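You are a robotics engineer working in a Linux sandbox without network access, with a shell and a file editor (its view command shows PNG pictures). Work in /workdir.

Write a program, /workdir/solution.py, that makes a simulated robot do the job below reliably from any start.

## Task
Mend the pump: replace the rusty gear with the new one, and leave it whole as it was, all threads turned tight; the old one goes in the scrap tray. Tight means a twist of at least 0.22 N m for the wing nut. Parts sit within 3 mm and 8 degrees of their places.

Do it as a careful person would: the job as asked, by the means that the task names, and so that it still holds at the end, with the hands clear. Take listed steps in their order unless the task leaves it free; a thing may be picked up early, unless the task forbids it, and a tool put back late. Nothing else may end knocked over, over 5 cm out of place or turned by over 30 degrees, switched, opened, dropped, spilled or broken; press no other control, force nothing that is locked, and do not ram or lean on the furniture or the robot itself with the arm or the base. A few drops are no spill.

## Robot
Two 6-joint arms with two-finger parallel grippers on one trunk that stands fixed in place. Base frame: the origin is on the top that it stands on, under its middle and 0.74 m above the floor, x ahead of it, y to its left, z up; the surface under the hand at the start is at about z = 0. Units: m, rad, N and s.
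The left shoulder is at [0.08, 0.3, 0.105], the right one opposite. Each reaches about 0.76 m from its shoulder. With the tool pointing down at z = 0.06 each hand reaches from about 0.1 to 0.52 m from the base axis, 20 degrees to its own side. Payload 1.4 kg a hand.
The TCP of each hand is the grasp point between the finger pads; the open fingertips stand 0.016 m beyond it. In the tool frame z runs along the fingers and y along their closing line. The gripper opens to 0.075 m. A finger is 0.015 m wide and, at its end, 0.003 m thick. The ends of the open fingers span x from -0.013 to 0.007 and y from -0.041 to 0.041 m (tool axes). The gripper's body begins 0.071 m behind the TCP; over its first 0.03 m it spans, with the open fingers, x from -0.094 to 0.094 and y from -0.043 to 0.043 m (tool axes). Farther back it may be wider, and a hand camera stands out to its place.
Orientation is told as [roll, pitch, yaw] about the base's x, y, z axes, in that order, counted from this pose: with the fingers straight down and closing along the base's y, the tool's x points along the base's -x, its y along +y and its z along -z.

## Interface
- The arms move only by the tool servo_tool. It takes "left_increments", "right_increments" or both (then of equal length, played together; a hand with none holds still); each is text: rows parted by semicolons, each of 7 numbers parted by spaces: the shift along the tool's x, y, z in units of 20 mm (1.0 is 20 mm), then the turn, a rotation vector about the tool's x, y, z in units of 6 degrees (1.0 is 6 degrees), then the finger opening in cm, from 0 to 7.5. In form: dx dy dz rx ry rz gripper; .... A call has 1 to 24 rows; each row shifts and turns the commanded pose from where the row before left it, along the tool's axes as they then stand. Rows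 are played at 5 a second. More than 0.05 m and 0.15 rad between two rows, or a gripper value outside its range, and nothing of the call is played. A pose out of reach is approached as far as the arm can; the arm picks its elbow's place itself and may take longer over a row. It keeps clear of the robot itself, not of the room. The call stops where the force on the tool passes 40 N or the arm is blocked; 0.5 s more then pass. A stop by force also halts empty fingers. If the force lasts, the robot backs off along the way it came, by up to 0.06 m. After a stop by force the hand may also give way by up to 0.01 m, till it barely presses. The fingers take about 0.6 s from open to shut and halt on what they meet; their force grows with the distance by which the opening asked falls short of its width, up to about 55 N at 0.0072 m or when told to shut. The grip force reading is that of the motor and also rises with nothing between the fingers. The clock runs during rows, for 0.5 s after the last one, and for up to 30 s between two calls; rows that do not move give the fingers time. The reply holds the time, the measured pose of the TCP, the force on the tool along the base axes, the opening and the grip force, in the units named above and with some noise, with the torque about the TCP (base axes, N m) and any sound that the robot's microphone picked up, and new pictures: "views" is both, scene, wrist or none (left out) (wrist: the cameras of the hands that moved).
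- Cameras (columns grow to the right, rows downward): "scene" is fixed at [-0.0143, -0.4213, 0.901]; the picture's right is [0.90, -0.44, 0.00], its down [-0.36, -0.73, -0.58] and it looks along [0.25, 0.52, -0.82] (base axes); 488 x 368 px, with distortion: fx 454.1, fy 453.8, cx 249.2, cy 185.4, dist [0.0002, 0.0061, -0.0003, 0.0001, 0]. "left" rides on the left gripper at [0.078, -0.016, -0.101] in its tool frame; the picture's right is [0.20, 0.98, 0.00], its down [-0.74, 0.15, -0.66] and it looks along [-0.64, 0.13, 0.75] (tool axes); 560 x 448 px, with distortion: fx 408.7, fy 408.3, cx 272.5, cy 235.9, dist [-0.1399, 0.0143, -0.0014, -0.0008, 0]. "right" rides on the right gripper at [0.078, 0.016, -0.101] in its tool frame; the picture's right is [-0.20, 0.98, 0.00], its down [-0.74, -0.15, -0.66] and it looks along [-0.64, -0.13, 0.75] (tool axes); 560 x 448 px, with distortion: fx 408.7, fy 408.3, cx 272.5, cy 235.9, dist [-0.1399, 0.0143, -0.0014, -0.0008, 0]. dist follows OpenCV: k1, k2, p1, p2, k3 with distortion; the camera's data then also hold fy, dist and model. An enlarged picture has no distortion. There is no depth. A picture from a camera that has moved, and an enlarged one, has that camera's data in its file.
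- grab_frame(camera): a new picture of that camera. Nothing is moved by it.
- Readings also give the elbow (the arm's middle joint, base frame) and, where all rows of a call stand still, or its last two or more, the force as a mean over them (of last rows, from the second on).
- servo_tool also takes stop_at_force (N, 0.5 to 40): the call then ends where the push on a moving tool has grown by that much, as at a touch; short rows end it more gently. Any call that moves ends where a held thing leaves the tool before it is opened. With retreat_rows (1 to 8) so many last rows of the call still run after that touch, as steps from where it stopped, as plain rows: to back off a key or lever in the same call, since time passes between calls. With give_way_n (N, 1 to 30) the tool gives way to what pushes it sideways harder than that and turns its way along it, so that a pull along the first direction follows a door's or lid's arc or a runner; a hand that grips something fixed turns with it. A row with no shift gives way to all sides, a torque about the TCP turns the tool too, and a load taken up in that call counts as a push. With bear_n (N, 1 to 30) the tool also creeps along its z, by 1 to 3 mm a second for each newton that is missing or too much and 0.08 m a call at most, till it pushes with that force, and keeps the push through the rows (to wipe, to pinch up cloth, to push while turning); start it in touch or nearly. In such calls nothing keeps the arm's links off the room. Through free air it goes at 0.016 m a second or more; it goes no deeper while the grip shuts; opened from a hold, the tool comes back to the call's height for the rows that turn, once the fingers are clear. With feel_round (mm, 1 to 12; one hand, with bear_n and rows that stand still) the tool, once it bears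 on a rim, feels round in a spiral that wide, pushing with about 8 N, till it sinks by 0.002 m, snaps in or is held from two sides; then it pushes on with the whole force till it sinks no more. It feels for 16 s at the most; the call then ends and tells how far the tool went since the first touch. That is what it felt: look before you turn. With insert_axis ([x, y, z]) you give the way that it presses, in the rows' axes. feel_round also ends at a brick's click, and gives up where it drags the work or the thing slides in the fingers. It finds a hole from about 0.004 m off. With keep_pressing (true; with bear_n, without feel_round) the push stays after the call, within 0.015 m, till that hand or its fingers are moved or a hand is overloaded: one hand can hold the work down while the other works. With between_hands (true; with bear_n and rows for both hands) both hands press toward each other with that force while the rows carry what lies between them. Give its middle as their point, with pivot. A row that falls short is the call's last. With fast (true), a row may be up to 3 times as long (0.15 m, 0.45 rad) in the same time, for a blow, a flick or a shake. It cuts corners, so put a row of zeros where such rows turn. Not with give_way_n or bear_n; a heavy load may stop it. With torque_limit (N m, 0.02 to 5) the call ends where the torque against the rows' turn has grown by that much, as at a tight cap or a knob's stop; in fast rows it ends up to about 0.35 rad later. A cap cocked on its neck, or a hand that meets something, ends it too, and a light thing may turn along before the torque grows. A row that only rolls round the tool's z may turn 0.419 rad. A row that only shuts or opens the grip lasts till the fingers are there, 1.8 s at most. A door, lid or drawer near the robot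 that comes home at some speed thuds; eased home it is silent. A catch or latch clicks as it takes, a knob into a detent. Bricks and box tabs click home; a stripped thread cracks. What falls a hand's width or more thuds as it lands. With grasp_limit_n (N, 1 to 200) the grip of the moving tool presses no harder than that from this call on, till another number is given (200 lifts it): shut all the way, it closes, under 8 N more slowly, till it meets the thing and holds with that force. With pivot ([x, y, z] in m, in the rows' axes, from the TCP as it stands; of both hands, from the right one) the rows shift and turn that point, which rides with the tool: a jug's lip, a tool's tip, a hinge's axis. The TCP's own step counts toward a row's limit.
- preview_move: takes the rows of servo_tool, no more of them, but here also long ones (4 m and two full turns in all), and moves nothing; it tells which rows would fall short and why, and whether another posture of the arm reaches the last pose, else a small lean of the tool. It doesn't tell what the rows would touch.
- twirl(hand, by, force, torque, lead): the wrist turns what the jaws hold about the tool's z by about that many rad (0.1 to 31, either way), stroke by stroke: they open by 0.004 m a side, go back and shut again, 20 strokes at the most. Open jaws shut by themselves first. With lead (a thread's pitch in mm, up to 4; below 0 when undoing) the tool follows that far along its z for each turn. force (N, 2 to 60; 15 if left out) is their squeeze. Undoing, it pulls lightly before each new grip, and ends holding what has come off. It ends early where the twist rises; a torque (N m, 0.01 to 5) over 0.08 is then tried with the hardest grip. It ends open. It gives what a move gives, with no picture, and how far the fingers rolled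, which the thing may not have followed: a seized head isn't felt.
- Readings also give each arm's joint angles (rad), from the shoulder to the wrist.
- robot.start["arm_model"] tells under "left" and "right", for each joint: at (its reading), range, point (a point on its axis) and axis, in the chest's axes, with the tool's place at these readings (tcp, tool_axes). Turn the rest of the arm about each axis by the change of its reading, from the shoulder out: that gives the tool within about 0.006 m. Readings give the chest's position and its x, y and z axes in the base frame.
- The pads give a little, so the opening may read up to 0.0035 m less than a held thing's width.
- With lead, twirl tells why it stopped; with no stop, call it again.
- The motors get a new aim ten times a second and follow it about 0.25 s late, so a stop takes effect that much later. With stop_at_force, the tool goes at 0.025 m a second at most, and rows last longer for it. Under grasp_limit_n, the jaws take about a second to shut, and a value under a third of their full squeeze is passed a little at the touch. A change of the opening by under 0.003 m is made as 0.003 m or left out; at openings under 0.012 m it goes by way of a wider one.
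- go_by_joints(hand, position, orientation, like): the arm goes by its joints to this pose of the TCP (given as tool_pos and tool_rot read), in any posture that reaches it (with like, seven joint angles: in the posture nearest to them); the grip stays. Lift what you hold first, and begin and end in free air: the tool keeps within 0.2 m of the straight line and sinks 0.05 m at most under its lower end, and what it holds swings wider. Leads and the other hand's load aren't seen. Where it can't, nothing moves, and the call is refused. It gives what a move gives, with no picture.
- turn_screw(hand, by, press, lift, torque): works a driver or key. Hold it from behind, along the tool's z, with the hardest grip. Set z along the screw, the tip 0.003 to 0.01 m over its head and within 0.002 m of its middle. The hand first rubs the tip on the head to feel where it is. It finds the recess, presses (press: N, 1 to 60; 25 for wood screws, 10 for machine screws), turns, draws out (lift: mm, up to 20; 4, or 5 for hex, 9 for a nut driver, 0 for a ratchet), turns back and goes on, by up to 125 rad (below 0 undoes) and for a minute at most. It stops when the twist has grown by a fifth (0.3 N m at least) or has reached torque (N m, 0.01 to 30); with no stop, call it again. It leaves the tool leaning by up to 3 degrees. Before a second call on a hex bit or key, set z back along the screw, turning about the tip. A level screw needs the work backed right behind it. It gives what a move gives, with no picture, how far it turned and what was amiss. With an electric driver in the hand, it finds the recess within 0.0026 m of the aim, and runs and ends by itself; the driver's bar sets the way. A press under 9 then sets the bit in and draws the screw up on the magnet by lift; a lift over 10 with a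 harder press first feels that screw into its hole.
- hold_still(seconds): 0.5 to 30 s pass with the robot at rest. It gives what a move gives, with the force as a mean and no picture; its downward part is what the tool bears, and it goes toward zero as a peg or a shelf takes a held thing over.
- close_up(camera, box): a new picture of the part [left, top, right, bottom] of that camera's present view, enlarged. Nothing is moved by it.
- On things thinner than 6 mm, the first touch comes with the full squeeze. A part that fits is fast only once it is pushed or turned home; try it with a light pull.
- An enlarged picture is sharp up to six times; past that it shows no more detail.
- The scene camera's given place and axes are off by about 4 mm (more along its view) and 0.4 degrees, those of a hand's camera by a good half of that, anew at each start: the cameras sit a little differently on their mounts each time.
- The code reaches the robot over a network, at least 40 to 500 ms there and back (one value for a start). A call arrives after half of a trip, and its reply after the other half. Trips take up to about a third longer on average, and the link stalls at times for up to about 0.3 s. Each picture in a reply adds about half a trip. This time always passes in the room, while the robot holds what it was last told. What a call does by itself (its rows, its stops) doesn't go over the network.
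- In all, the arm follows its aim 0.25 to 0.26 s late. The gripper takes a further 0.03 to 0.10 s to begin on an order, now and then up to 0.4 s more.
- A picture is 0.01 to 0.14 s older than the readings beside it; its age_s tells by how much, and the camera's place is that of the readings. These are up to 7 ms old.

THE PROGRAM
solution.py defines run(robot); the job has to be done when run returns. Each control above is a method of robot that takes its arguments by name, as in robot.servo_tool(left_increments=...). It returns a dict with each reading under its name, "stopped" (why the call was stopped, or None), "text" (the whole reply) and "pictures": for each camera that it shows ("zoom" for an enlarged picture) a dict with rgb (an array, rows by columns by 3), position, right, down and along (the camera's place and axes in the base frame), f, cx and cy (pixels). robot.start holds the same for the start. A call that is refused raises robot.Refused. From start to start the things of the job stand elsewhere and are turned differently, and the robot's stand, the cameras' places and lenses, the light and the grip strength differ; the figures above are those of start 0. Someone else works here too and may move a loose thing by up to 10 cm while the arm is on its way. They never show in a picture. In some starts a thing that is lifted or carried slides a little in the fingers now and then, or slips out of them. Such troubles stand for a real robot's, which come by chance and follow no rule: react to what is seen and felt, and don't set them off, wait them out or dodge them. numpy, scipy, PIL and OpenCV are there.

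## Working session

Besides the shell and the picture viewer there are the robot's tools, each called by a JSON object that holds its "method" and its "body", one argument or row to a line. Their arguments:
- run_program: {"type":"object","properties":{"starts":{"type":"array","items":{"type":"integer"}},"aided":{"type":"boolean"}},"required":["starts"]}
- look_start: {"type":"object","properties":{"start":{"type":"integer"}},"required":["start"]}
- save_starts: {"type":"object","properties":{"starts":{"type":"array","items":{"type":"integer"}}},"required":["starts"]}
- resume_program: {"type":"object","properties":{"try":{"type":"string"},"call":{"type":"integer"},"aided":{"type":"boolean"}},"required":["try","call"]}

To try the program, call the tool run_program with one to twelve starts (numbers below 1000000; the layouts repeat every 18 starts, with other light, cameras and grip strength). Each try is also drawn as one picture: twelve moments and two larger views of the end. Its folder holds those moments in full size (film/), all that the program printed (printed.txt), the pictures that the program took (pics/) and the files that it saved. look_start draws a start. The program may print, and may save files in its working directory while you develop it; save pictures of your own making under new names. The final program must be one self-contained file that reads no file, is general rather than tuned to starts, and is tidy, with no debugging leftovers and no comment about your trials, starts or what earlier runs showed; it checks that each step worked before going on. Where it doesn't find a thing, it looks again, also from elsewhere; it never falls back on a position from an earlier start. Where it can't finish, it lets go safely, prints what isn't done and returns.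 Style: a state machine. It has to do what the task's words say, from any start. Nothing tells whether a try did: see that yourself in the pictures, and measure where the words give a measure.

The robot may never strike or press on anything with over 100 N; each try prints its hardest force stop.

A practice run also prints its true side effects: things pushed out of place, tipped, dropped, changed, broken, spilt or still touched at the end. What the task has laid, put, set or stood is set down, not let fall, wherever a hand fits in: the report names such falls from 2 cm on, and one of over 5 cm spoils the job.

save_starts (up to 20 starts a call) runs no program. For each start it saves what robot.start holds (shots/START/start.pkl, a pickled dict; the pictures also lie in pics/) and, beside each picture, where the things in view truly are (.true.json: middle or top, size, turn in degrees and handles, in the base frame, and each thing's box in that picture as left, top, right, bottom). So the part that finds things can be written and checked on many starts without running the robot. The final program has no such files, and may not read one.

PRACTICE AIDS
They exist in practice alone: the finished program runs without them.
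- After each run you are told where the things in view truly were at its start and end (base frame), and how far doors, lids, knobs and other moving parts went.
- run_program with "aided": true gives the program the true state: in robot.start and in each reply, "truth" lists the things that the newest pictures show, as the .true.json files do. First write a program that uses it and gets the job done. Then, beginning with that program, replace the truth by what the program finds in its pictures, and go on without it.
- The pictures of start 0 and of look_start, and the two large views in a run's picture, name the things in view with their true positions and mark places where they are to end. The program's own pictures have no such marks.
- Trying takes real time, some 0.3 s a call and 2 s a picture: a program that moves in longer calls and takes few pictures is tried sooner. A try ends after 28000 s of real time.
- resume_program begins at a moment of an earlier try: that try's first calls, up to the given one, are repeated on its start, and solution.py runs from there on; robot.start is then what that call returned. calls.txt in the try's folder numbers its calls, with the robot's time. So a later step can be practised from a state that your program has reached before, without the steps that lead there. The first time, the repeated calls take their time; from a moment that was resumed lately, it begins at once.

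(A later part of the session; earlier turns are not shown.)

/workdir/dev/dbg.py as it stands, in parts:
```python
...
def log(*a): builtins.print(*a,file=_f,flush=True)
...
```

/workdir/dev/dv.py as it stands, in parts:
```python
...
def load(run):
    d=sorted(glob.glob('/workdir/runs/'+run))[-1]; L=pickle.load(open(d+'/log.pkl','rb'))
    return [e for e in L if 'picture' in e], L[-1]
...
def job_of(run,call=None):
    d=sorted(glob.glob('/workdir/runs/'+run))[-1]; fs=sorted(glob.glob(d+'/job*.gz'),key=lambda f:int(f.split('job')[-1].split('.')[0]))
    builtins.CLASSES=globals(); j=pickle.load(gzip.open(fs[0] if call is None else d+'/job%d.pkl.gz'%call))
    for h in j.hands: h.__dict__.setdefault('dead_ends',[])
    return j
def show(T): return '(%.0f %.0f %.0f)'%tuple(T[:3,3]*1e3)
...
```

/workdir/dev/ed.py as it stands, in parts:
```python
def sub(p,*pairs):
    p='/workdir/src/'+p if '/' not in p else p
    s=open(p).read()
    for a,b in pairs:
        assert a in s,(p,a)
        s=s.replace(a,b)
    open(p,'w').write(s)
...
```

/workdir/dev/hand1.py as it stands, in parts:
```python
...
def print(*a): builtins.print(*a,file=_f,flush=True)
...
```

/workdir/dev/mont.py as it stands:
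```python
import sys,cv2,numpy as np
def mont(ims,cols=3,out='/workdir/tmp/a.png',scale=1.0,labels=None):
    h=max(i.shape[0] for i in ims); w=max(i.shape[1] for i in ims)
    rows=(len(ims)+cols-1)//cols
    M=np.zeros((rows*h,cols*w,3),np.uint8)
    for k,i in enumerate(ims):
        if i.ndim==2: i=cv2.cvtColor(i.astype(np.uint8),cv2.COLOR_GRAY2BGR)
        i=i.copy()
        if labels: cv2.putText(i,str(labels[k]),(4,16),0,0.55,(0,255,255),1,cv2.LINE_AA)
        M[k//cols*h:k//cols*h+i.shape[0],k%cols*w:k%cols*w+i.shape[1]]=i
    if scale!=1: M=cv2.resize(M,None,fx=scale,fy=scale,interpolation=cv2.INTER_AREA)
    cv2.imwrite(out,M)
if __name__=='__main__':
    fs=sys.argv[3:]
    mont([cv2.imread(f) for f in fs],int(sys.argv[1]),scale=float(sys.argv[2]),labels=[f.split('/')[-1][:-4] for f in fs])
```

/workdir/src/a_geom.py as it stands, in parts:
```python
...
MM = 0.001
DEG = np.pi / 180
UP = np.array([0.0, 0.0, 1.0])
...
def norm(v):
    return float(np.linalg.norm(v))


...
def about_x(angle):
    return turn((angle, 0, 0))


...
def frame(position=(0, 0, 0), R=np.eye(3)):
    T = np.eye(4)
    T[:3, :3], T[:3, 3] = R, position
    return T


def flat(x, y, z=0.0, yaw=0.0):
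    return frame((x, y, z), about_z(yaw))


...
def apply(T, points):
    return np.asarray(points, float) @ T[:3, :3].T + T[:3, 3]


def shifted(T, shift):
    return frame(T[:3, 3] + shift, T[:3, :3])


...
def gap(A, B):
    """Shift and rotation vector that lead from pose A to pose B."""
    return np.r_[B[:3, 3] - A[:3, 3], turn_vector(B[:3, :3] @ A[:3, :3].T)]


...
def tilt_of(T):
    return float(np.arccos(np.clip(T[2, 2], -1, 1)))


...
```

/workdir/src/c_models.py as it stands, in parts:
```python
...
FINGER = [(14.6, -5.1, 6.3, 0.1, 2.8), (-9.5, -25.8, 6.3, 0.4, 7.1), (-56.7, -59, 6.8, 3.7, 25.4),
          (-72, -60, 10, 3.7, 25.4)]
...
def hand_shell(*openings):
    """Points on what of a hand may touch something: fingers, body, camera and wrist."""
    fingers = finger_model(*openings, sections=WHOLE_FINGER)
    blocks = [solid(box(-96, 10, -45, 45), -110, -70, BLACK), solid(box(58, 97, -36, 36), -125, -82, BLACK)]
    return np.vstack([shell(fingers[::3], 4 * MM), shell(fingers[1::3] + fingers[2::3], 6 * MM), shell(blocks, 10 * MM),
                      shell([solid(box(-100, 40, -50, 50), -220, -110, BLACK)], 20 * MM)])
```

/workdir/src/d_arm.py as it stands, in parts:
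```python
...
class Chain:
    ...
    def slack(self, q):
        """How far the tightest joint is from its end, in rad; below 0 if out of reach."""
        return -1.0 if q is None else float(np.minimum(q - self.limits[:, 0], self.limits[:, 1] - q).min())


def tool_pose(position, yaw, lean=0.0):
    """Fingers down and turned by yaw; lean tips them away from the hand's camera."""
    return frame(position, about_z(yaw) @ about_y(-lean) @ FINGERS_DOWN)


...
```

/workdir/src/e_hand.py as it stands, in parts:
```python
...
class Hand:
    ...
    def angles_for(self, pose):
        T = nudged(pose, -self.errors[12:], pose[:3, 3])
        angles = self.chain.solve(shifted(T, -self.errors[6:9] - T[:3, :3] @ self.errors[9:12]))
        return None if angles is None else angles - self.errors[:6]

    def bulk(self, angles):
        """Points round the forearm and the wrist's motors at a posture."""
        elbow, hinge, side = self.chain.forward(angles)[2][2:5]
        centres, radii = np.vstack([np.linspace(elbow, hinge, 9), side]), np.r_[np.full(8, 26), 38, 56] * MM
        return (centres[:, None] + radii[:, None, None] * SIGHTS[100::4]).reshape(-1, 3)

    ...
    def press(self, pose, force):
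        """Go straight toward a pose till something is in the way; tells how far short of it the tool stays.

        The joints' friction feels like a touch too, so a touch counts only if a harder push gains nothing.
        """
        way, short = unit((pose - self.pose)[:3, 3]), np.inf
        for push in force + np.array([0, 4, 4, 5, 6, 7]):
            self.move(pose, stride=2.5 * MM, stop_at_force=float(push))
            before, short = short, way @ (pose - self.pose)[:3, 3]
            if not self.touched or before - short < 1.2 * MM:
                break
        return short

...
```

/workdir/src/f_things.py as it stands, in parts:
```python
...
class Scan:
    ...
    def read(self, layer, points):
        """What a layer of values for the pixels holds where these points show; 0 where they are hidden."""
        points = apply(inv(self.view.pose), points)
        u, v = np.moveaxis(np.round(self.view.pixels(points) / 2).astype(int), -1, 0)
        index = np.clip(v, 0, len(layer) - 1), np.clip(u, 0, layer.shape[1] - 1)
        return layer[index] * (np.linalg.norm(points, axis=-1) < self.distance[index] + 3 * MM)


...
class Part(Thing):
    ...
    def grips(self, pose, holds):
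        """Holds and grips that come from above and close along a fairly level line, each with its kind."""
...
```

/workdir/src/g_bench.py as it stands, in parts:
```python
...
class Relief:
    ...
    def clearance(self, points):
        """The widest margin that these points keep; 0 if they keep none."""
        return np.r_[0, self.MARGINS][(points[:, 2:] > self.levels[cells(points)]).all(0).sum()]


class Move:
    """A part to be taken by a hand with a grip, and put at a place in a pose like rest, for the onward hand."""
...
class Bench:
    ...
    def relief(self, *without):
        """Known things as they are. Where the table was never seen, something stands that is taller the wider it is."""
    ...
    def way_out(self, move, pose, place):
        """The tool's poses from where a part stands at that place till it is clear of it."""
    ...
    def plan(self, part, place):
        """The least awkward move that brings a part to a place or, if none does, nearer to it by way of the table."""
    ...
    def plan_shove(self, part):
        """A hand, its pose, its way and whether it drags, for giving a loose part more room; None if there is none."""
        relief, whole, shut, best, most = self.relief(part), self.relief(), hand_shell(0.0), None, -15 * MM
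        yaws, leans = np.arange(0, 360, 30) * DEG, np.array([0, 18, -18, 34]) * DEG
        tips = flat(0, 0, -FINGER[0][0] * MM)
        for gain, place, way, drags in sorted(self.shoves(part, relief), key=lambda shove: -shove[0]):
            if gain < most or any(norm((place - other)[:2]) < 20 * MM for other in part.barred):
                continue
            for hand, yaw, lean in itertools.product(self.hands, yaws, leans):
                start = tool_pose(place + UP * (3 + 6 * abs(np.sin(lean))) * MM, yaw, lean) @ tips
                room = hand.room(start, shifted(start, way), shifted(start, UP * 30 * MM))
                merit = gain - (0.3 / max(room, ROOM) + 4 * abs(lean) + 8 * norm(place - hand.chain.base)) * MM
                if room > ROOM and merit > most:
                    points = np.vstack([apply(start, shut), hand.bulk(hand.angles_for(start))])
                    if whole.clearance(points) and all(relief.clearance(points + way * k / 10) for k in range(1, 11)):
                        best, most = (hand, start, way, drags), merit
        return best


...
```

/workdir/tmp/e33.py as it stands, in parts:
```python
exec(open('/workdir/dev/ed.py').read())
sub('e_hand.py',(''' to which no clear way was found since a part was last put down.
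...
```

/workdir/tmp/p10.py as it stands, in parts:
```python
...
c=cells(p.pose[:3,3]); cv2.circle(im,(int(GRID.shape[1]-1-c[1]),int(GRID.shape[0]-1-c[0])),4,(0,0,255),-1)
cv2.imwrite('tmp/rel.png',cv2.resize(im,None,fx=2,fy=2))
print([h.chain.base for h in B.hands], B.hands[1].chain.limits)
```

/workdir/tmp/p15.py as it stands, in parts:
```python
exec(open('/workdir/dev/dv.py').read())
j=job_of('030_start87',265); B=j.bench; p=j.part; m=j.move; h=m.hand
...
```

```bash
cd /workdir; export OMP_NUM_THREADS=1; cat > tmp/p16.py <<'EOF'
exec(open('/workdir/dev/dv.py').read())
j=job_of('031_start315',489); B=j.bench; p=j.part
p.pose=flat(81.1*MM,-28.7*MM,0,95.8*DEG); p.place='table'
print([(t.name,t.pose is not None and show(t.pose)) for t in [B.pump,B.tray,B.leaflet]+B.parts], len(p.foiled), len(p.barred))
rel=B.relief(p)
for hand in B.hands:
  print(hand.side, hand.chain.base, hand.chain.limits, len(hand.dead_ends))
  for kind,hold,grip in p.grips(p.pose,p.holds):
    if p.holds.index(hold) not in (1,3): continue
    m=Move(p,hand,hold,grip)
    poses, points = B.way_out(m, p.pose, 'table'), hand_shell(m.hold.thickness + 7 * MM, m.hold.opening)
    a=hand.angles_for(poses[0]); pts=apply(poses[0],points)
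    print(p.holds.index(hold),kind[1],round(kind[2]/DEG),'slack %.2f'%hand.chain.slack(a),rel.clearance(pts),a is not None and rel.clearance(hand.bulk(a)),a)
im=np.clip(rel.heights*2000,0,255).astype(np.uint8)
cv2.imwrite('tmp/rel.png',cv2.resize(im[::-1,::-1],None,fx=2,fy=2,interpolation=0))
EOF
python3 tmp/p16.py; grep -n "def hand_shell" -A28 src/c_models.py; grep -n "FINGER" src/*.py | head
```

```text
[('pump', '(235 127 0)'), ('scrap tray', '(290 -113 -0)'), ('leaflet', '(491 204 6)'), ('rusty gear', '(289 -90 0)'), ('new gear', '(235 112 17)'), ('wear plate', '(235 127 55)'), ('cover', '(235 127 63)'), ('washer', '(235 189 85)'), ('washer', '(235 65 85)'), ('wing nut', '(235 189 93)'), ('wing nut', '(81 -29 0)')] 0 0
right [ 0.0599 -0.2999  0.    ] [[-2.5831  3.0194]
 [-1.5359  2.0595]
 [ 0.0349  3.0543]
 [-1.5359  1.5359]
 [ 0.0349  3.1067]
 [-2.0595  2.0595]] 0
1 0 0 slack 0.62 0.0 0.008 [ 1.4593  0.2018  2.0329  0.9127  1.5211 -0.1881]
1 3 0 slack 0.68 0.0 0.002 [ 1.4531  0.1527  2.0839  0.8595  1.5105 -0.194 ]
1 6 0 slack 0.73 0.0 0.002 [ 1.4464  0.1035  2.1345  0.807   1.4992 -0.1999]
1 9 0 slack 0.78 0.0 0.0 [ 1.4392  0.0546  2.185   0.7544  1.4872 -0.2056]
1 12 0 slack 0.82 0.0 0.002 [ 1.4315  0.0061  2.2354  0.7017  1.4744 -0.2112]
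1 16 0 slack 0.75 0.0 0.002 [ 1.4203 -0.058   2.3026  0.631   1.4562 -0.2182]
1 20 0 slack 0.68 0.0 0.008 [ 1.408  -0.1212  2.3697  0.5599  1.4364 -0.2249]
1 25 0 slack 0.60 0.0 0.014 [ 1.3909 -0.1988  2.4535  0.4701  1.4094 -0.2325]
1 -5 0 slack 0.53 0.0 0.008 [ 1.4688  0.2834  1.9465  1.0031  1.5375 -0.1779]
1 -10 0 slack 0.44 0.0 0.014 [ 1.4772  0.3654  1.8598  1.094   1.5524 -0.1676]
1 0 180 slack -0.82 0.0 0.014 [ 1.3826 -0.099   2.3546  0.8919  1.5211  2.8768]
1 3 180 slack -0.83 0.0 0.008 [ 1.3935 -0.0527  2.3033  0.9474  1.5348  2.8881]
1 6 180 slack -0.84 0.0 0.008 [ 1.4037 -0.0061  2.2514  1.0036  1.5474  2.8993]
1 9 180 slack -0.85 0.0 0.004 [1.4133 0.041  2.1994 1.0595 1.559  2.9103]
1 12 180 slack -0.86 0.0 0.002 [1.4222 0.0887 2.1474 1.1151 1.5697 2.9213]
1 16 180 slack -0.88 0.0 0.0 [1.4331 0.1529 2.0781 1.189  1.5827 2.9357]
1 20 180 slack -0.89 0.0 0.002 [1.443  0.2177 2.0089 1.2625 1.5942 2.9498]
1 25 180 slack -0.91 0.0 0.004 [1.4542 0.2995 1.9223 1.3541 1.6068 2.967 ]
1 -5 180 slack -0.80 0.0 0.022 [ 1.3627 -0.1756  2.4386  0.8009  1.4958  2.8579]
1 -10 180 slack -0.78 0.0 0.022 [ 1.3404 -0.2502  2.5217  0.7099  1.4669  2.8391]
3 0 0 slack 0.43 0.0 0.0 [ 1.5855  0.0182  2.2106  0.9186  1.5211 -1.6327]
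3 3 0 slack 0.39 0.0 0.0 [ 1.5497  0.0196  2.2007  0.9328  1.4691 -1.6687]
3 6 0 slack 0.35 0.0 0.0 [ 1.5138  0.0243  2.1896  0.9487  1.4175 -1.7052]
3 9 0 slack 0.32 0.0 0.0 [ 1.478   0.0321  2.1773  0.9663  1.3666 -1.7424]
3 12 0 slack 0.28 0.0 0.0 [ 1.4426  0.043   2.164   0.9858  1.3166 -1.7803]
3 16 0 slack 0.23 0.0 0.008 [ 1.3961  0.0624  2.1445  1.0147  1.2516 -1.8322]
3 20 0 slack 0.17 0.0 0.022 [ 1.3509  0.0869  2.123   1.0471  1.189  -1.8857]
3 25 0 slack 0.10 0.0 0.022 [ 1.2967  0.1246  2.0936  1.0926  1.1147 -1.9553]
3 -5 0 slack 0.49 0.0 0.0 [ 1.6446  0.0228  2.2246  0.8988  1.6084 -1.5736]
3 -10 0 slack 0.54 0.0 0.0 [ 1.7021  0.0363  2.2353  0.8835  1.6955 -1.5154]
3 0 180 slack 0.61 0.0 0.022 [1.2795 0.0903 2.1332 0.9238 1.5211 1.2029]
3 3 180 slack 0.62 0.0 0.022 [1.311  0.0704 2.1468 0.9124 1.5704 1.234 ]
3 6 180 slack 0.63 0.0 0.022 [1.3436 0.0529 2.1596 0.9025 1.6207 1.2653]
3 9 180 slack 0.64 0.0 0.014 [1.3771 0.038  2.1713 0.8942 1.672  1.2971]
3 12 180 slack 0.65 0.0 0.008 [1.4114 0.0259 2.182  0.8876 1.7242 1.3295]
3 16 180 slack 0.65 0.0 0.0 [1.4581 0.0143 2.1947 0.8815 1.7947 1.3736]
3 20 180 slack 0.64 0.0 0.0 [1.5055 0.0081 2.2054 0.8786 1.866  1.4193]
3 25 180 slack 0.58 0.0 0.0 [1.5652 0.0083 2.2159 0.88   1.9555 1.479 ]
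3 -5 180 slack 0.59 0.0 0.022 [1.2296 0.1288 2.1085 0.9464 1.4418 1.1515]
3 -10 180 slack 0.56 0.0 0.022 [1.1831 0.1731 2.0815 0.9732 1.3661 1.1003]
left [0.0599 0.3001 0.    ] [[-2.5831  3.0194]
 [-1.5359  2.0595]
 [ 0.0349  3.0543]
 [-1.5359  1.5359]
 [ 0.0349  3.1067]
 [-2.0595  2.0595]] 25
1 0 0 slack -1.20 0.0 0.0 [ 1.4977  0.1769  2.0528  0.901   1.5795 -3.2611]
1 3 0 slack -1.20 0.0 0.0 [ 1.4969  0.2206  1.9899  0.9725  1.5782 -3.262 ]
1 6 0 slack -1.20 0.0 0.002 [ 1.4961  0.2655  1.9258  1.044   1.5769 -3.2628]
1 9 0 slack -1.20 0.0 0.008 [ 1.4954  0.3116  1.861   1.1151  1.5757 -3.2637]
1 12 0 slack -1.21 0.0 0.008 [ 1.4947  0.359   1.7953  1.1858  1.5746 -3.2646]
1 16 0 slack -1.21 0.0 0.008 [ 1.4939  0.424   1.7062  1.2796  1.5733 -3.2658]
1 20 0 slack -1.21 0.0 0.008 [ 1.4931  0.491   1.6152  1.3734  1.572  -3.2671]
1 25 0 slack -1.21 0.0 0.008 [ 1.4922  0.5779  1.4981  1.4909  1.5706 -3.2686]
1 -5 0 slack -1.20 0.0 0.0 [ 1.4991  0.1064  2.1549  0.7822  1.5819 -3.2598]
1 -10 0 slack -1.20 0.0 0.0 [ 1.5007  0.0401  2.2548  0.6613  1.5846 -3.2586]
1 0 180 slack 0.52 0.0 0.008 [ 1.4897  0.4893  1.6239  1.0174  1.5795 -0.1276]
1 3 180 slack 0.59 0.0 0.008 [ 1.4901  0.4385  1.6915  0.9483  1.5805 -0.1272]
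1 6 180 slack 0.66 0.0 0.008 [ 1.4906  0.3887  1.7574  0.8799  1.5815 -0.1268]
1 9 180 slack 0.72 0.0 0.008 [ 1.4911  0.3399  1.8223  0.8114  1.5826 -0.1264]
1 12 180 slack 0.79 0.0 0.008 [ 1.4917  0.2923  1.8863  0.7427  1.5837 -0.126 ]
1 16 180 slack 0.89 0.0 0.0 [ 1.4924  0.2306  1.9703  0.6505  1.5853 -0.1256]
1 20 180 slack 0.98 0.0 0.0 [ 1.4933  0.1712  2.0531  0.5573  1.587  -0.1253]
1 25 180 slack 0.90 0.0 0.0 [ 1.4944  0.1005  2.155   0.4389  1.5893 -0.125 ]
1 -5 180 slack 0.40 0.0 0.008 [ 1.489   0.5759  1.5071  1.1348  1.5779 -0.1284]
1 -10 180 slack 0.28 0.0 0.008 [ 1.4883  0.666   1.385   1.2541  1.5765 -0.1292]
3 0 0 slack 0.49 0.0 0.0 [ 1.6195  0.3371  1.8151  0.9785  1.5794 -1.5685]
3 3 0 slack 0.46 0.0 0.0 [ 1.5931  0.3284  1.8184  0.9775  1.5275 -1.5948]
3 6 0 slack 0.44 0.0 0.0 [ 1.5662  0.3219  1.8207  0.9781  1.4752 -1.6213]
3 9 0 slack 0.41 0.0 0.0 [ 1.539   0.3176  1.822   0.9803  1.4228 -1.6482]
3 12 0 slack 0.38 0.0 0.004 [ 1.5115  0.3157  1.8222  0.9842  1.3702 -1.6756]
3 16 0 slack 0.35 0.0 0.014 [ 1.4748  0.3167  1.8208  0.9921  1.3003 -1.7131]
3 20 0 slack 0.31 0.0 0.022 [ 1.4381  0.3219  1.8175  1.0033  1.2307 -1.752 ]
3 25 0 slack 0.26 0.0 0.022 [ 1.3928  0.3344  1.8103  1.0224  1.1447 -1.8033]
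3 -5 0 slack 0.53 0.0 0.0 [ 1.6623  0.3563  1.8073  0.9836  1.6651 -1.525 ]
3 -10 0 slack 0.54 0.0 0.0 [ 1.7032  0.3813  1.7968  0.9931  1.7492 -1.4814]
3 0 180 slack 0.56 0.0 0.022 [1.3658 0.3274 1.8283 0.9749 1.5796 1.3194]
3 3 180 slack 0.56 0.0 0.022 [1.3926 0.3208 1.8288 0.977  1.6318 1.346 ]
3 6 180 slack 0.56 0.0 0.022 [1.4197 0.3163 1.8282 0.9807 1.6841 1.373 ]
3 9 180 slack 0.55 0.0 0.022 [1.4471 0.3141 1.8267 0.986  1.7366 1.4004]
3 12 180 slack 0.54 0.0 0.014 [1.4747 0.3143 1.824  0.9931 1.789  1.4284]
3 16 180 slack 0.53 0.0 0.008 [1.5116 0.3182 1.8188 1.0052 1.8585 1.4667]
3 20 180 slack 0.52 0.0 0.0 [1.5482 0.3263 1.8116 1.0208 1.9275 1.5067]
3 25 180 slack 0.49 0.0 0.0 [1.5933 0.3425 1.7996 1.0454 2.0123 1.5593]
3 -5 180 slack 0.56 0.0 0.022 [1.3224 0.3435 1.8252 0.975  1.4933 1.2754]
3 -10 180 slack 0.56 0.0 0.022 [1.2807 0.3654 1.8192 0.9794 1.4083 1.2314]
151:def hand_shell(*openings):
152-    """Points on what of a hand may touch something: fingers, body, camera and wrist."""
153-    fingers = finger_model(*openings, sections=WHOLE_FINGER)
154-    blocks = [solid(box(-96, 10, -45, 45), -110, -70, BLACK), solid(box(58, 97, -36, 36), -125, -82, BLACK)]
155-    return np.vstack([shell(fingers[::3], 4 * MM), shell(fingers[1::3] + fingers[2::3], 6 * MM), shell(blocks, 10 * MM),
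156-                      shell([solid(box(-100, 40, -50, 50), -220, -110, BLACK)], 20 * MM)])
src/a_geom.py:21:FINGERS_DOWN = np.diag([-1.0, 1.0, -1.0])
src/c_models.py:35:FINGER = [(14.6, -5.1, 6.3, 0.1, 2.8), (-9.5, -25.8, 6.3, 0.4, 7.1), (-56.7, -59, 6.8, 3.7, 25.4),
src/c_models.py:37:WHOLE_FINGER = [(14.6, -5.5, 6.5, 0.1, 2.8), (-9.5, -30, 7, 0.4, 7.5), (-51, -95, 8, 3, 26), (-72, -95, 10, 3, 26)]
src/c_models.py:40:def finger_model(*openings, sections=FINGER):
src/c_models.py:153:    fingers = finger_model(*openings, sections=WHOLE_FINGER)
src/d_arm.py:67:    return frame(position, about_z(yaw) @ about_y(-lean) @ FINGERS_DOWN)
src/e_hand.py:32:        self.read = frame(value('tool_pos'), Rotation.from_euler('xyz', value('tool_rot')).as_matrix() @ FINGERS_DOWN)
src/e_hand.py:113:        R = about_z(bearing) @ about_y(-lean * DEG) @ about_z(roll) @ FINGERS_DOWN
src/f_things.py:169:        self.place, self.touch = frame(np.multiply(point, MM), axes), np.array([0, 0, FINGER[0][0] - depth]) * MM
src/f_things.py:171:        self.tips = np.array([(x * MM, y * self.opening / 2, FINGER[0][0] * MM) for x in (-6, 6) for y in (-1, 1)])
```

View /workdir/runs/031_start315/film.png

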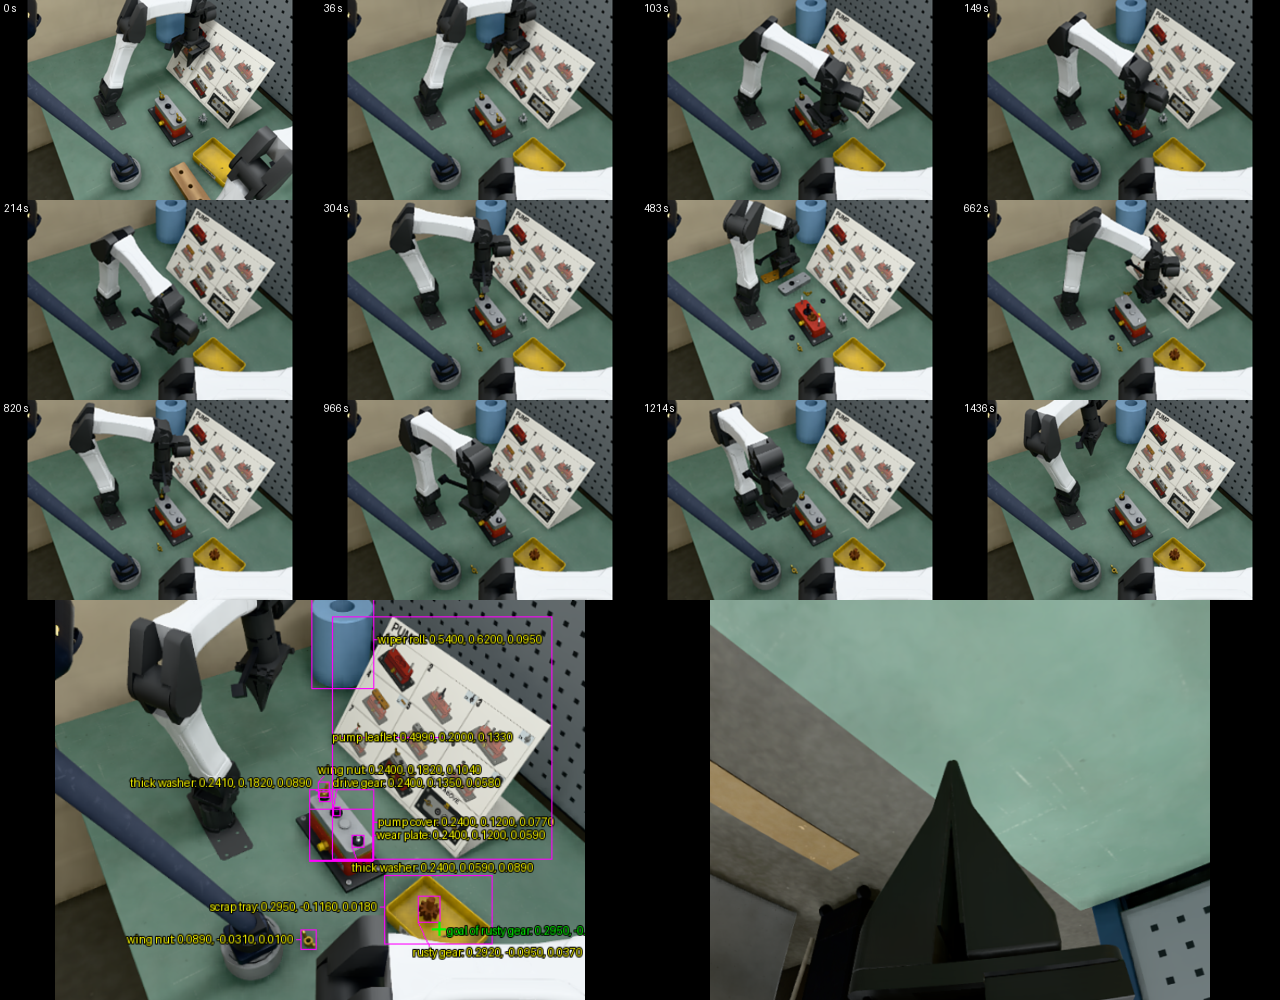

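```bash
cd /workdir; export OMP_NUM_THREADS=1; ls runs/031_start317/; grep -n "SHOVE" runs/031_start317/log.txt; awk '/SHOVE/{f=1;n=0} f{print; n++} /WEIGH/{f=0}' runs/031_start317/log.txt | cut -c1-200 | head -120
```

```text
calls.txt
film
film.png
job200.pkl.gz
job205.pkl.gz
job213.pkl.gz
job215.pkl.gz
job231.pkl.gz
job240.pkl.gz
job254.pkl.gz
job263.pkl.gz
log.pkl
log.txt
pics
printed.txt
solution.py
362:SHOVE new gear  
383:SHOVE new gear  
400:SHOVE new gear  
423:SHOVE new gear  
SHOVE new gear  
 #221 r t704 n17 [104.2 32.2 48.1] y90.2 t0.5 lag[2.3 -0.7 0.3] F[0.2 0.5 0.6] Tz0.00 w0.0/0  
    sight True 0.55/92 [-0.4 -0.2 -0.5 -0.1 0.2 0.0]
 #222 r t705 n1 [102.2 32.1 46.9] y90.0 t0.2 lag[0.1 0.1 -0.7] F[0.5 -0.6 -0.2] Tz0.01 w0.0/0  
 #223 r t708 n13 [102.5 32.0 18.2] y89.8 t0.3 lag[0.3 -0.1 0.5] F[0.9 0.1 2.7] Tz0.03 w0.0/0 {'stop': 6.0} 
 #224 r t711 n37 [103.3 29.4 18.5] y88.9 t4.9 lag[-0.5 3.3 0.8] F[-1.0 -3.7 -0.4] Tz0.02 w0.0/0 {'stop': 9.0} @11 force
 #225 r t715 n34 [104.5 26.2 18.7] y88.0 t11.5 lag[-0.2 3.4 0.9] F[-1.4 -2.4 0.9] Tz-0.03 w0.0/0 {'stop': 13.0} @14 force
 #226 r t719 n33 [105.9 22.7 18.9] y87.0 t19.6 lag[0.2 3.6 1.2] F[-0.5 -1.2 -0.7] Tz-0.03 w0.0/0 {'stop': 13.0} @17 force
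 #227 r t724 n31 [107.2 18.7 18.7] y85.7 t29.7 lag[0.3 4.2 0.9] F[-1.3 -2.2 0.6] Tz0.00 w0.0/0 {'stop': 14.0} @21 force
 #228 r t727 n29 [107.1 17.3 18.4] y84.6 t36.8 lag[-0.4 4.5 0.6] F[-1.1 -2.5 -0.2] Tz0.00 w0.0/0 {'stop': 15.0} @14 force
 #229 r t731 n28 [107.2 15.4 17.5] y83.3 t43.9 lag[-0.9 5.1 -0.3] F[-1.1 -2.9 1.7] Tz0.03 w0.0/0 {'stop': 16.0} @15 force
 #230 r t732 n1 [106.6 21.8 24.1] y83.8 t43.3 lag[1.6 -0.1 6.2] F[-0.5 -2.1 -0.4] Tz0.04 w0.0/0  
 #231 r t736 n15 [114.5 -0.0 48.2] y83.3 t42.7 lag[9.5 -21.9 -4.7] F[0.0 2.1 -0.7] Tz-0.03 w0.0/0 {'stop': 10.0} 
WEIGH new gear   it had to be pushed
SHOVE new gear  
 #234 r t765 n25 [91.2 -45.4 49.2] y120.9 t34.1 lag[-0.9 -0.8 0.7] F[0.4 0.1 0.1] Tz0.03 w0.0/0  
    sight False 0.00/0 [0.0 0.0 0.0 0.0 0.0 0.0]
 #235 r t768 n13 [90.9 -46.0 20.8] y120.6 t34.1 lag[-0.9 -0.8 2.4] F[0.4 -0.6 0.8] Tz0.02 w0.0/0 {'stop': 6.0} 
 #236 r t769 n1 [91.4 -46.0 18.5] y120.0 t33.8 lag[-0.3 -0.7 0.0] F[1.8 -1.2 3.1] Tz0.02 w0.0/0  
 #237 r t770 n36 [91.4 -46.1 18.4] y119.3 t33.7 lag[1.2 0.0 -0.0] F[2.8 0.6 4.3] Tz0.00 w0.0/0 {'stop': 9.0} @3 force
 #238 r t774 n37 [93.1 -47.2 18.4] y114.3 t35.1 lag[1.6 -1.9 -0.0] F[0.7 1.2 1.0] Tz0.00 w0.0/0 {'stop': 13.0} @12 force
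 #239 r t775 n1 [86.7 -51.6 18.6] y115.3 t34.7 lag[5.6 -0.3 0.3] F[1.8 2.0 1.0] Tz0.01 w0.0/0  
 #240 r t778 n15 [89.3 -49.3 52.9] y115.0 t34.7 lag[8.2 2.0 -0.4] F[0.2 0.1 -2.1] Tz0.02 w0.0/0 {'stop': 10.0} 
WEIGH new gear   it had to be pushed
SHOVE new gear  
 #242 r t806 n19 [107.7 8.8 49.9] y90.3 t0.2 lag[0.8 -0.8 2.3] F[1.5 -0.6 1.1] Tz0.00 w0.0/0  
    sight True 0.61/100 [0.1 0.1 0.0 0.0 0.0 -0.0]
 #243 r t807 n1 [106.3 9.8 46.2] y90.0 t0.2 lag[-0.2 0.6 -1.4] F[-0.1 -3.6 -0.5] Tz-0.03 w0.0/0  
 #244 r t808 n1 [106.4 9.6 46.7] y90.0 t0.2 lag[-0.2 0.4 -0.9] F[0.4 -1.0 -0.6] Tz0.01 w0.0/0  
 #245 r t811 n12 [105.9 8.8 19.3] y90.0 t0.3 lag[-0.7 -0.5 1.7] F[0.1 0.8 0.4] Tz0.05 w0.0/0 {'stop': 6.0} 
 #246 r t812 n1 [106.3 9.1 17.9] y89.9 t0.2 lag[-0.2 -0.1 0.3] F[0.0 0.2 3.3] Tz0.00 w0.0/0  
 #247 r t815 n37 [107.2 7.3 18.3] y89.2 t5.6 lag[0.0 0.5 0.7] F[-0.8 -2.5 0.0] Tz0.03 w0.0/0 {'stop': 9.0} @13 force
 #248 r t819 n36 [109.7 1.6 18.9] y88.3 t13.6 lag[0.9 0.8 1.3] F[-0.3 -2.5 0.1] Tz-0.01 w0.0/0 {'stop': 13.0} @18 force
 #249 r t824 n33 [111.3 -1.5 19.1] y87.2 t22.7 lag[1.5 1.2 1.5] F[-1.1 -2.3 0.8] Tz0.01 w0.0/0 {'stop': 13.0} @19 force
 #250 r t828 n32 [110.8 -3.5 18.7] y86.0 t30.6 lag[0.5 1.4 1.1] F[-0.8 -1.7 0.8] Tz0.01 w0.0/0 {'stop': 14.0} @17 force
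 #251 r t832 n31 [110.4 -5.7 18.2] y85.1 t38.4 lag[-0.7 1.7 0.6] F[-1.5 -1.0 -1.3] Tz0.01 w0.0/0 {'stop': 15.0} @16 force
 #252 r t834 n30 [111.3 -6.7 17.9] y84.2 t42.5 lag[-0.2 2.3 0.3] F[-0.9 -0.9 0.1] Tz-0.02 w0.0/0 {'stop': 16.0} @10 force
 #253 r t835 n1 [109.9 0.5 24.3] y84.6 t41.9 lag[1.5 -2.1 6.7] F[-1.0 -1.4 -0.9] Tz0.03 w0.0/0  
 #254 r t839 n15 [118.4 -21.3 49.1] y84.0 t41.5 lag[10.1 -23.9 -3.5] F[-0.5 0.7 -1.4] Tz-0.04 w0.0/0 {'stop': 10.0} 
WEIGH new gear   it had to be pushed
SHOVE new gear  
 #257 r t867 n30 [100.1 -69.9 50.8] y150.8 t18.3 lag[-1.0 -1.3 2.0] F[-0.7 -2.6 0.5] Tz0.04 w0.0/0  
    sight False 0.00/0 [0.0 0.0 0.0 0.0 0.0 0.0]
 #258 r t868 n1 [100.7 -68.0 49.1] y150.0 t17.9 lag[0.1 1.2 0.4] F[1.4 0.8 1.3] Tz0.02 w0.0/0  
 #259 r t871 n12 [101.0 -68.9 19.4] y149.6 t17.8 lag[0.4 0.2 0.7] F[-0.5 -0.1 1.0] Tz-0.03 w0.0/0 {'stop': 6.0} 
 #261 r t880 n36 [164.2 -7.5 19.5] y149.5 t18.0 lag[-0.0 -2.0 0.8] F[1.8 2.1 0.8] Tz0.01 w0.0/0 {'stop': 9.0} 
 #262 r t881 n1 [157.1 -15.2 18.4] y149.7 t18.0 lag[1.3 -1.2 -0.2] F[2.1 1.9 0.6] Tz0.06 w0.0/0  
 #263 r t884 n15 [156.5 -14.1 53.4] y149.7 t18.0 lag[0.8 -0.1 -0.2] F[-0.7 -1.0 -1.4] Tz0.00 w0.0/0 {'stop': 10.0} 
WEIGH new gear   it had to be pushed
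```

```bash
cd /workdir; export OMP_NUM_THREADS=1; sed -n 222,232p runs/031_start317/calls.txt | cut -c1-900; python3 - <<'EOF'
exec(open('/workdir/dev/dv.py').read())
L=pickle.load(open('/workdir/runs/031_start317/log.pkl','rb'))
print(len(L),type(L[-1]), L[0].keys())
for c in (215,231):
    j=job_of('031_start317',c); h=j.hands[0]; print(h.angles, h.pose, j.bench.new.pose, j.bench.new.failures[-1:], j.push and j.push[1:])
EOF
cat dev/dbg.py | head -70
```

```text
222 705.0 s servo_tool
223 708.4 s servo_tool
224 711.4 s servo_tool
225 714.9 s servo_tool
226 719.0 s servo_tool
227 723.9 s servo_tool
228 727.4 s servo_tool
229 731.0 s servo_tool
230 731.9 s servo_tool
231 735.6 s servo_tool
232 742.5 s servo_tool
141 <class 'dict'> dict_keys(['call', 'side', 'picture', 'pose', 'read', 'width', 'mount', 'truth', 'state', 'things', 'part', 'fits'])
[-0.5237 -0.4009  1.8024  1.4782  1.5685  0.01  ] [[-0.8394  0.514   0.1769  0.194 ]
 [ 0.4964  0.8574 -0.1358 -0.3791]
 [-0.2214 -0.0261 -0.9748  0.2028]
 [ 0.      0.      0.      1.    ]] [[-0.0049 -0.0151 -0.9999  0.1367]
 [-0.309  -0.9509  0.0159 -0.0019]
 [-0.9511  0.309   0.      0.017 ]
 [ 0.      0.      0.      1.    ]] [array([[ 0.0044,  0.0135,  0.9999,  0.0789],
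       [ 0.309 ,  0.951 , -0.0142, -0.0015],
       [-0.9511,  0.309 , -0.    ,  0.017 ],
       [ 0.    ,  0.    ,  0.    ,  1.    ]])] None
[ 1.1433 -0.184   2.4089  0.3084  1.0275 -0.2782] [[-0.0909 -0.963  -0.2536  0.1145]
 [-0.7721 -0.0927  0.6287 -0.    ]
 [-0.6289  0.2529 -0.7352  0.0482]
 [ 0.      0.      0.      1.    ]] None [array([[ 0.0056,  0.0173,  0.9998,  0.0832],
       [ 0.309 ,  0.9509, -0.0182, -0.0152],
       [-0.9511,  0.309 ,  0.    ,  0.037 ],
       [ 0.    ,  0.    ,  0.    ,  1.    ]])] (array([[-0.    , -1.    ,  0.    ,  0.1021],
       [-1.    ,  0.    ,  0.    ,  0.032 ],
       [ 0.    ,  0.    , -1.    ,  0.0176],
       [ 0.    ,  0.    ,  0.    ,  1.    ]]), array([ 0.0233, -0.0869,  0.    ]), False)


import pickle, builtins, time, traceback
np.set_printoptions(precision=4, suppress=True, linewidth=170)
LOG=[]; _f=open('log.txt','w'); JOB=[None]; NCALL=[0]
def log(*a): builtins.print(*a,file=_f,flush=True)
def save(): pickle.dump(LOG,open('log.pkl','wb'))
def mmd(v): return '['+' '.join('%.1f'%x for x in np.asarray(v)*([1e3]*3+[1/DEG]*3)[:len(v)])+']'
def show(T): return '%s y%.1f t%.1f'%(mmd(T[:3,3]),yaw_of(T)/DEG,np.arccos(abs(T[2,2]).clip(0,1))/DEG)
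class Spy:
    def __init__(s,robot): s.r=robot; s.start=robot.start; s.Refused=robot.Refused; s.last=robot.start; s.truth=robot.start.get('truth') or []; s.first={t['name']:t for t in s.truth}
    def __getattr__(s,name):
        def call(**kw):
            NCALL[0]+=1; r=getattr(s.r,name)(**kw); s.last=r
            if 'truth' in r:
                s.truth=r['truth']
                for t in s.truth: s.first.setdefault(t['name'],t)
            return r
        return call
NAMES={'washer':'thick washer','cover':'pump cover'}
def truth_of(part):
    j=JOB[0]; R=j.robot; c=R.first.get('pump cover')
    if c is None or part is None or j.bench.pump.pose is None: return ''
    P=flat(*c['centre'][:2],0,c['yaw']*DEG); D=j.bench.pump.pose@inv(P)
    ts=[t for t in R.truth if t['name']==NAMES.get(part.name,part.name) or (part.name=='rusty gear' and t['name'] in('old gear','rusty gear','worn gear'))]
    ref=part.pose if part.pose is not None else (part.failures or [None])[-1]
    if not ts or ref is None: return ''
    m=apply(ref,part.middle); t=min(ts,key=lambda t:norm(apply(D,t['centre'])-m))
    dy=wrap(t['yaw']*DEG+yaw_of(D)-yaw_of(ref),part.period or 1e-9)/DEG
    return 'TRUE-est%s dy%.0f tilt%s/%.0f'%(mmd(apply(D,t['centre'])-m),dy,t['tilt'],tilt_of(ref)/DEG)
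_play=Hand.play
def play(s,steps,look=False,**kw):
    o={k[:4]:v for k,v in kw.items() if k!='insert_axis'}; r=_play(s,steps,look,**kw); L=s.robot.last
    extra=[l for l in L['text'].split('\n') if not l.startswith(('t:','left_','right_','chest','left joints','right joints','stopped in','head pan'))]
    why=(r or '').replace('stopped in row ','@').replace('the force on the tool changed by as much as was asked','force').replace('(left hand): ','').replace('(right hand): ','').split('; the comm')[0]
    log(' #%d %s t%.0f n%d'%(NCALL[0],s.side[0],L['t'],len(steps)),show(s.pose@frame(R=FINGERS_DOWN)),'lag'+mmd(gap(s.goal,s.pose)[:3]),'F%s Tz%.2f'%(mmd(s.force/1e3),s.torque[2]),'w%.1f/%.0f'%(s.width*1e3,s.opening*1e3),o or '',why[:120],*[e[:200] for e in extra])
    return r
Hand.play=play
_snap=Hand.snapshot
def snap(s):
    v=_snap(s); j=JOB[0]
    if not(LOG and LOG[-1].get('raw') is s.picture):
        if LOG: LOG[-1].pop('raw',None)
        p=dict(s.picture); p['rgb']=cv2.imencode('.png',p['rgb'])[1]
        LOG.append(dict(call=NCALL[0],side=s.side,raw=s.picture,picture=p,pose=s.pose,read=s.read,width=s.width,mount=s.mount,truth=s.robot.truth,state=j.state,
            things=[(t.pose,getattr(t,'place',None)) for t in (j.bench.pump,j.bench.tray,*j.bench.parts)],part=j.bench.parts.index(j.part) if j.part else None,fits=[]))
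    return v
Hand.snapshot=snap
_refine=refine; LAST=[]
def refine(*a,**k):
    f=_refine(*a,**k); LAST.append(f); del LAST[:-6]; return f
def fs(f): return '%.2f/%d'%(f.score,f.edges)
_sight=Hand.sight
def sight(s,*a,**k):
    T=s.pose; ok=_sight(s,*a,**k); LOG[-1]['pose']=s.pose; log('    sight',ok,fs(LAST[-1]),mmd(gap(T,s.pose))); return ok
Hand.sight=sight
QUIET=[0]
def wrapspot(_spot):
    def spot(s,view,pose,*a,**k):
        QUIET[0]+=1; f=_spot(s,view,pose,*a,**k); QUIET[0]-=1
        if not QUIET[0]: log('    spot',s.name,fs(f),mmd(gap(pose,f.pose))); LOG and LOG[-1]['fits'].append((s.name,f.pose))
        return f
    return spot
Thing.spot=wrapspot(Thing.spot); Part.spot=wrapspot(Part.spot)
_sop=Bench.spot_on_pump
def sop(s,part,view):
    f=_sop(s,part,view); log('    onpump',part.name,fs(f),mmd(gap(s.seat(part),f.pose))); LOG[-1]['fits'].append((part.name,f.pose)); return f
Bench.spot_on_pump=sop
def wrapseek(_seek):
    def seek(s,*a,**k):
```

```bash
cd /workdir; export OMP_NUM_THREADS=1; cp -r src src_bak9; cat dev/ed.py; python3 - <<'EOF'
exec(open('/workdir/dev/ed.py').read())
sub('/workdir/src/g_bench.py',
("""        yaws, leans = np.arange(0, 360, 30) * DEG, np.array([0, 18, -18, 34]) * DEG
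        tips = flat(0, 0, -FINGER[0][0] * MM)
""","""        yaws, tips = np.arange(0, 360, 30) * DEG, flat(0, 0, -FINGER[0][0] * MM)
        slants = np.array([(0, 0), (18, 0), (-18, 0), (34, 0), (0, 22), (0, -22), (48, 0)]) * DEG
"""),
("""            for hand, yaw, lean in itertools.product(self.hands, yaws, leans):
                start = tool_pose(place + UP * (3 + 6 * abs(np.sin(lean))) * MM, yaw, lean) @ tips
""","""            for hand, yaw, (lean, aside) in itertools.product(self.hands, yaws, slants):
                slant = abs(lean) + 2 * abs(aside)
                start = tool_pose(place + UP * (3 + 6 * abs(np.sin(lean))) * MM, yaw, lean)
                start = start @ frame(R=about_x(aside)) @ tips
"""),
("4 * abs(lean) + 8 * norm","4 * slant + 8 * norm"))
sub('/workdir/src/e_hand.py',
("""        The joints' friction feels like a touch too, so a touch counts only if a harder push gains nothing.
""","""        The joints' friction feels like a touch too, so a touch counts only if a harder push gains nothing, or
        bends the wrist.
"""),
("if not self.touched or before - short < 1.2 * MM:","if not self.touched or before - short < 1.2 * MM or norm(gap(self.pose, pose)[3:]) > 15 * DEG:"))
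EOF
cat > tmp/p17.py <<'EOF'
exec(open('/workdir/dev/dv.py').read())
j=job_of('031_start315',489); B=j.bench; p=j.part
for h in B.hands: h.dead_ends=[]
for x,y,yaw in [(81,-29,96),(70,0,0),(65,-30,40),(40,55,0),(20,70,60),(0,80,10),(-20,70,0),(90,0,0)]:
    p.pose=flat(x*MM,y*MM,0,yaw*DEG); p.place='table'; out=[]
    for k in range(4):
        t=time.time(); m=B.plan(p,'pump')
        if m: out.append('grip '+m.hand.side+' '+m.place); break
        s=B.plan_shove(p)
        if not s: out.append('NONE %.0fs'%(time.time()-t)); break
        out.append('%s %s tilt%.0f side%.0f way%s %.0fs'%(s[0].side,show(s[1]),180-tilt_of(s[1])/DEG,np.arcsin(s[1][2,1])/DEG,(s[2]*1e3).round(),time.time()-t))
        p.pose=shifted(p.pose,s[2]*.8)
    print(x,y,yaw,out,flush=True)
EOF
python3 tmp/p17.py
```

```text
def sub(p,*pairs):
    p='/workdir/src/'+p if '/' not in p else p
    s=open(p).read()
    for a,b in pairs:
        assert a in s,(p,a)
        s=s.replace(a,b)
    open(p,'w').write(s)
def cut(p,a,b,new):
    p='/workdir/src/'+p if '/' not in p else p
    s=open(p).read(); i=s.index(a); j=s.index(b,i); open(p,'w').write(s[:i]+new+s[j:])
81 -29 96 ['right (94 -0 17) tilt22 side22 way[-23. -87.   0.] 3s', 'grip right table']
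70 0 0 ['left (70 -19 17) tilt22 side-22 way[23. 87.  0.] 2s', 'grip right table']
65 -30 40 ['left (55 -56 17) tilt22 side-22 way[45. 78.  0.] 2s', 'grip right table']
40 55 0 ['left (52 38 17) tilt22 side-22 way[ 0. 40.  0.] 11s', 'left (11 85 17) tilt22 side22 way[39. 10.  0.] 7s', 'grip left pump']
20 70 60 ['left (-1 76 17) tilt22 side22 way[87. 23.  0.] 7s', 'grip left pump']
0 80 10 ['left (29 76 17) tilt22 side-22 way[-35.  20.   0.] 14s', 'grip left table']
-20 70 0 ['left (-41 57 17) tilt22 side22 way[20. 35.  0.] 9s', 'left (27 103 17) tilt22 side-22 way[-40.   0.   0.] 13s', 'grip left table']
90 0 0 ['left (90 -19 17) tilt22 side-22 way[23. 87.  0.] 4s', 'grip left table']
```

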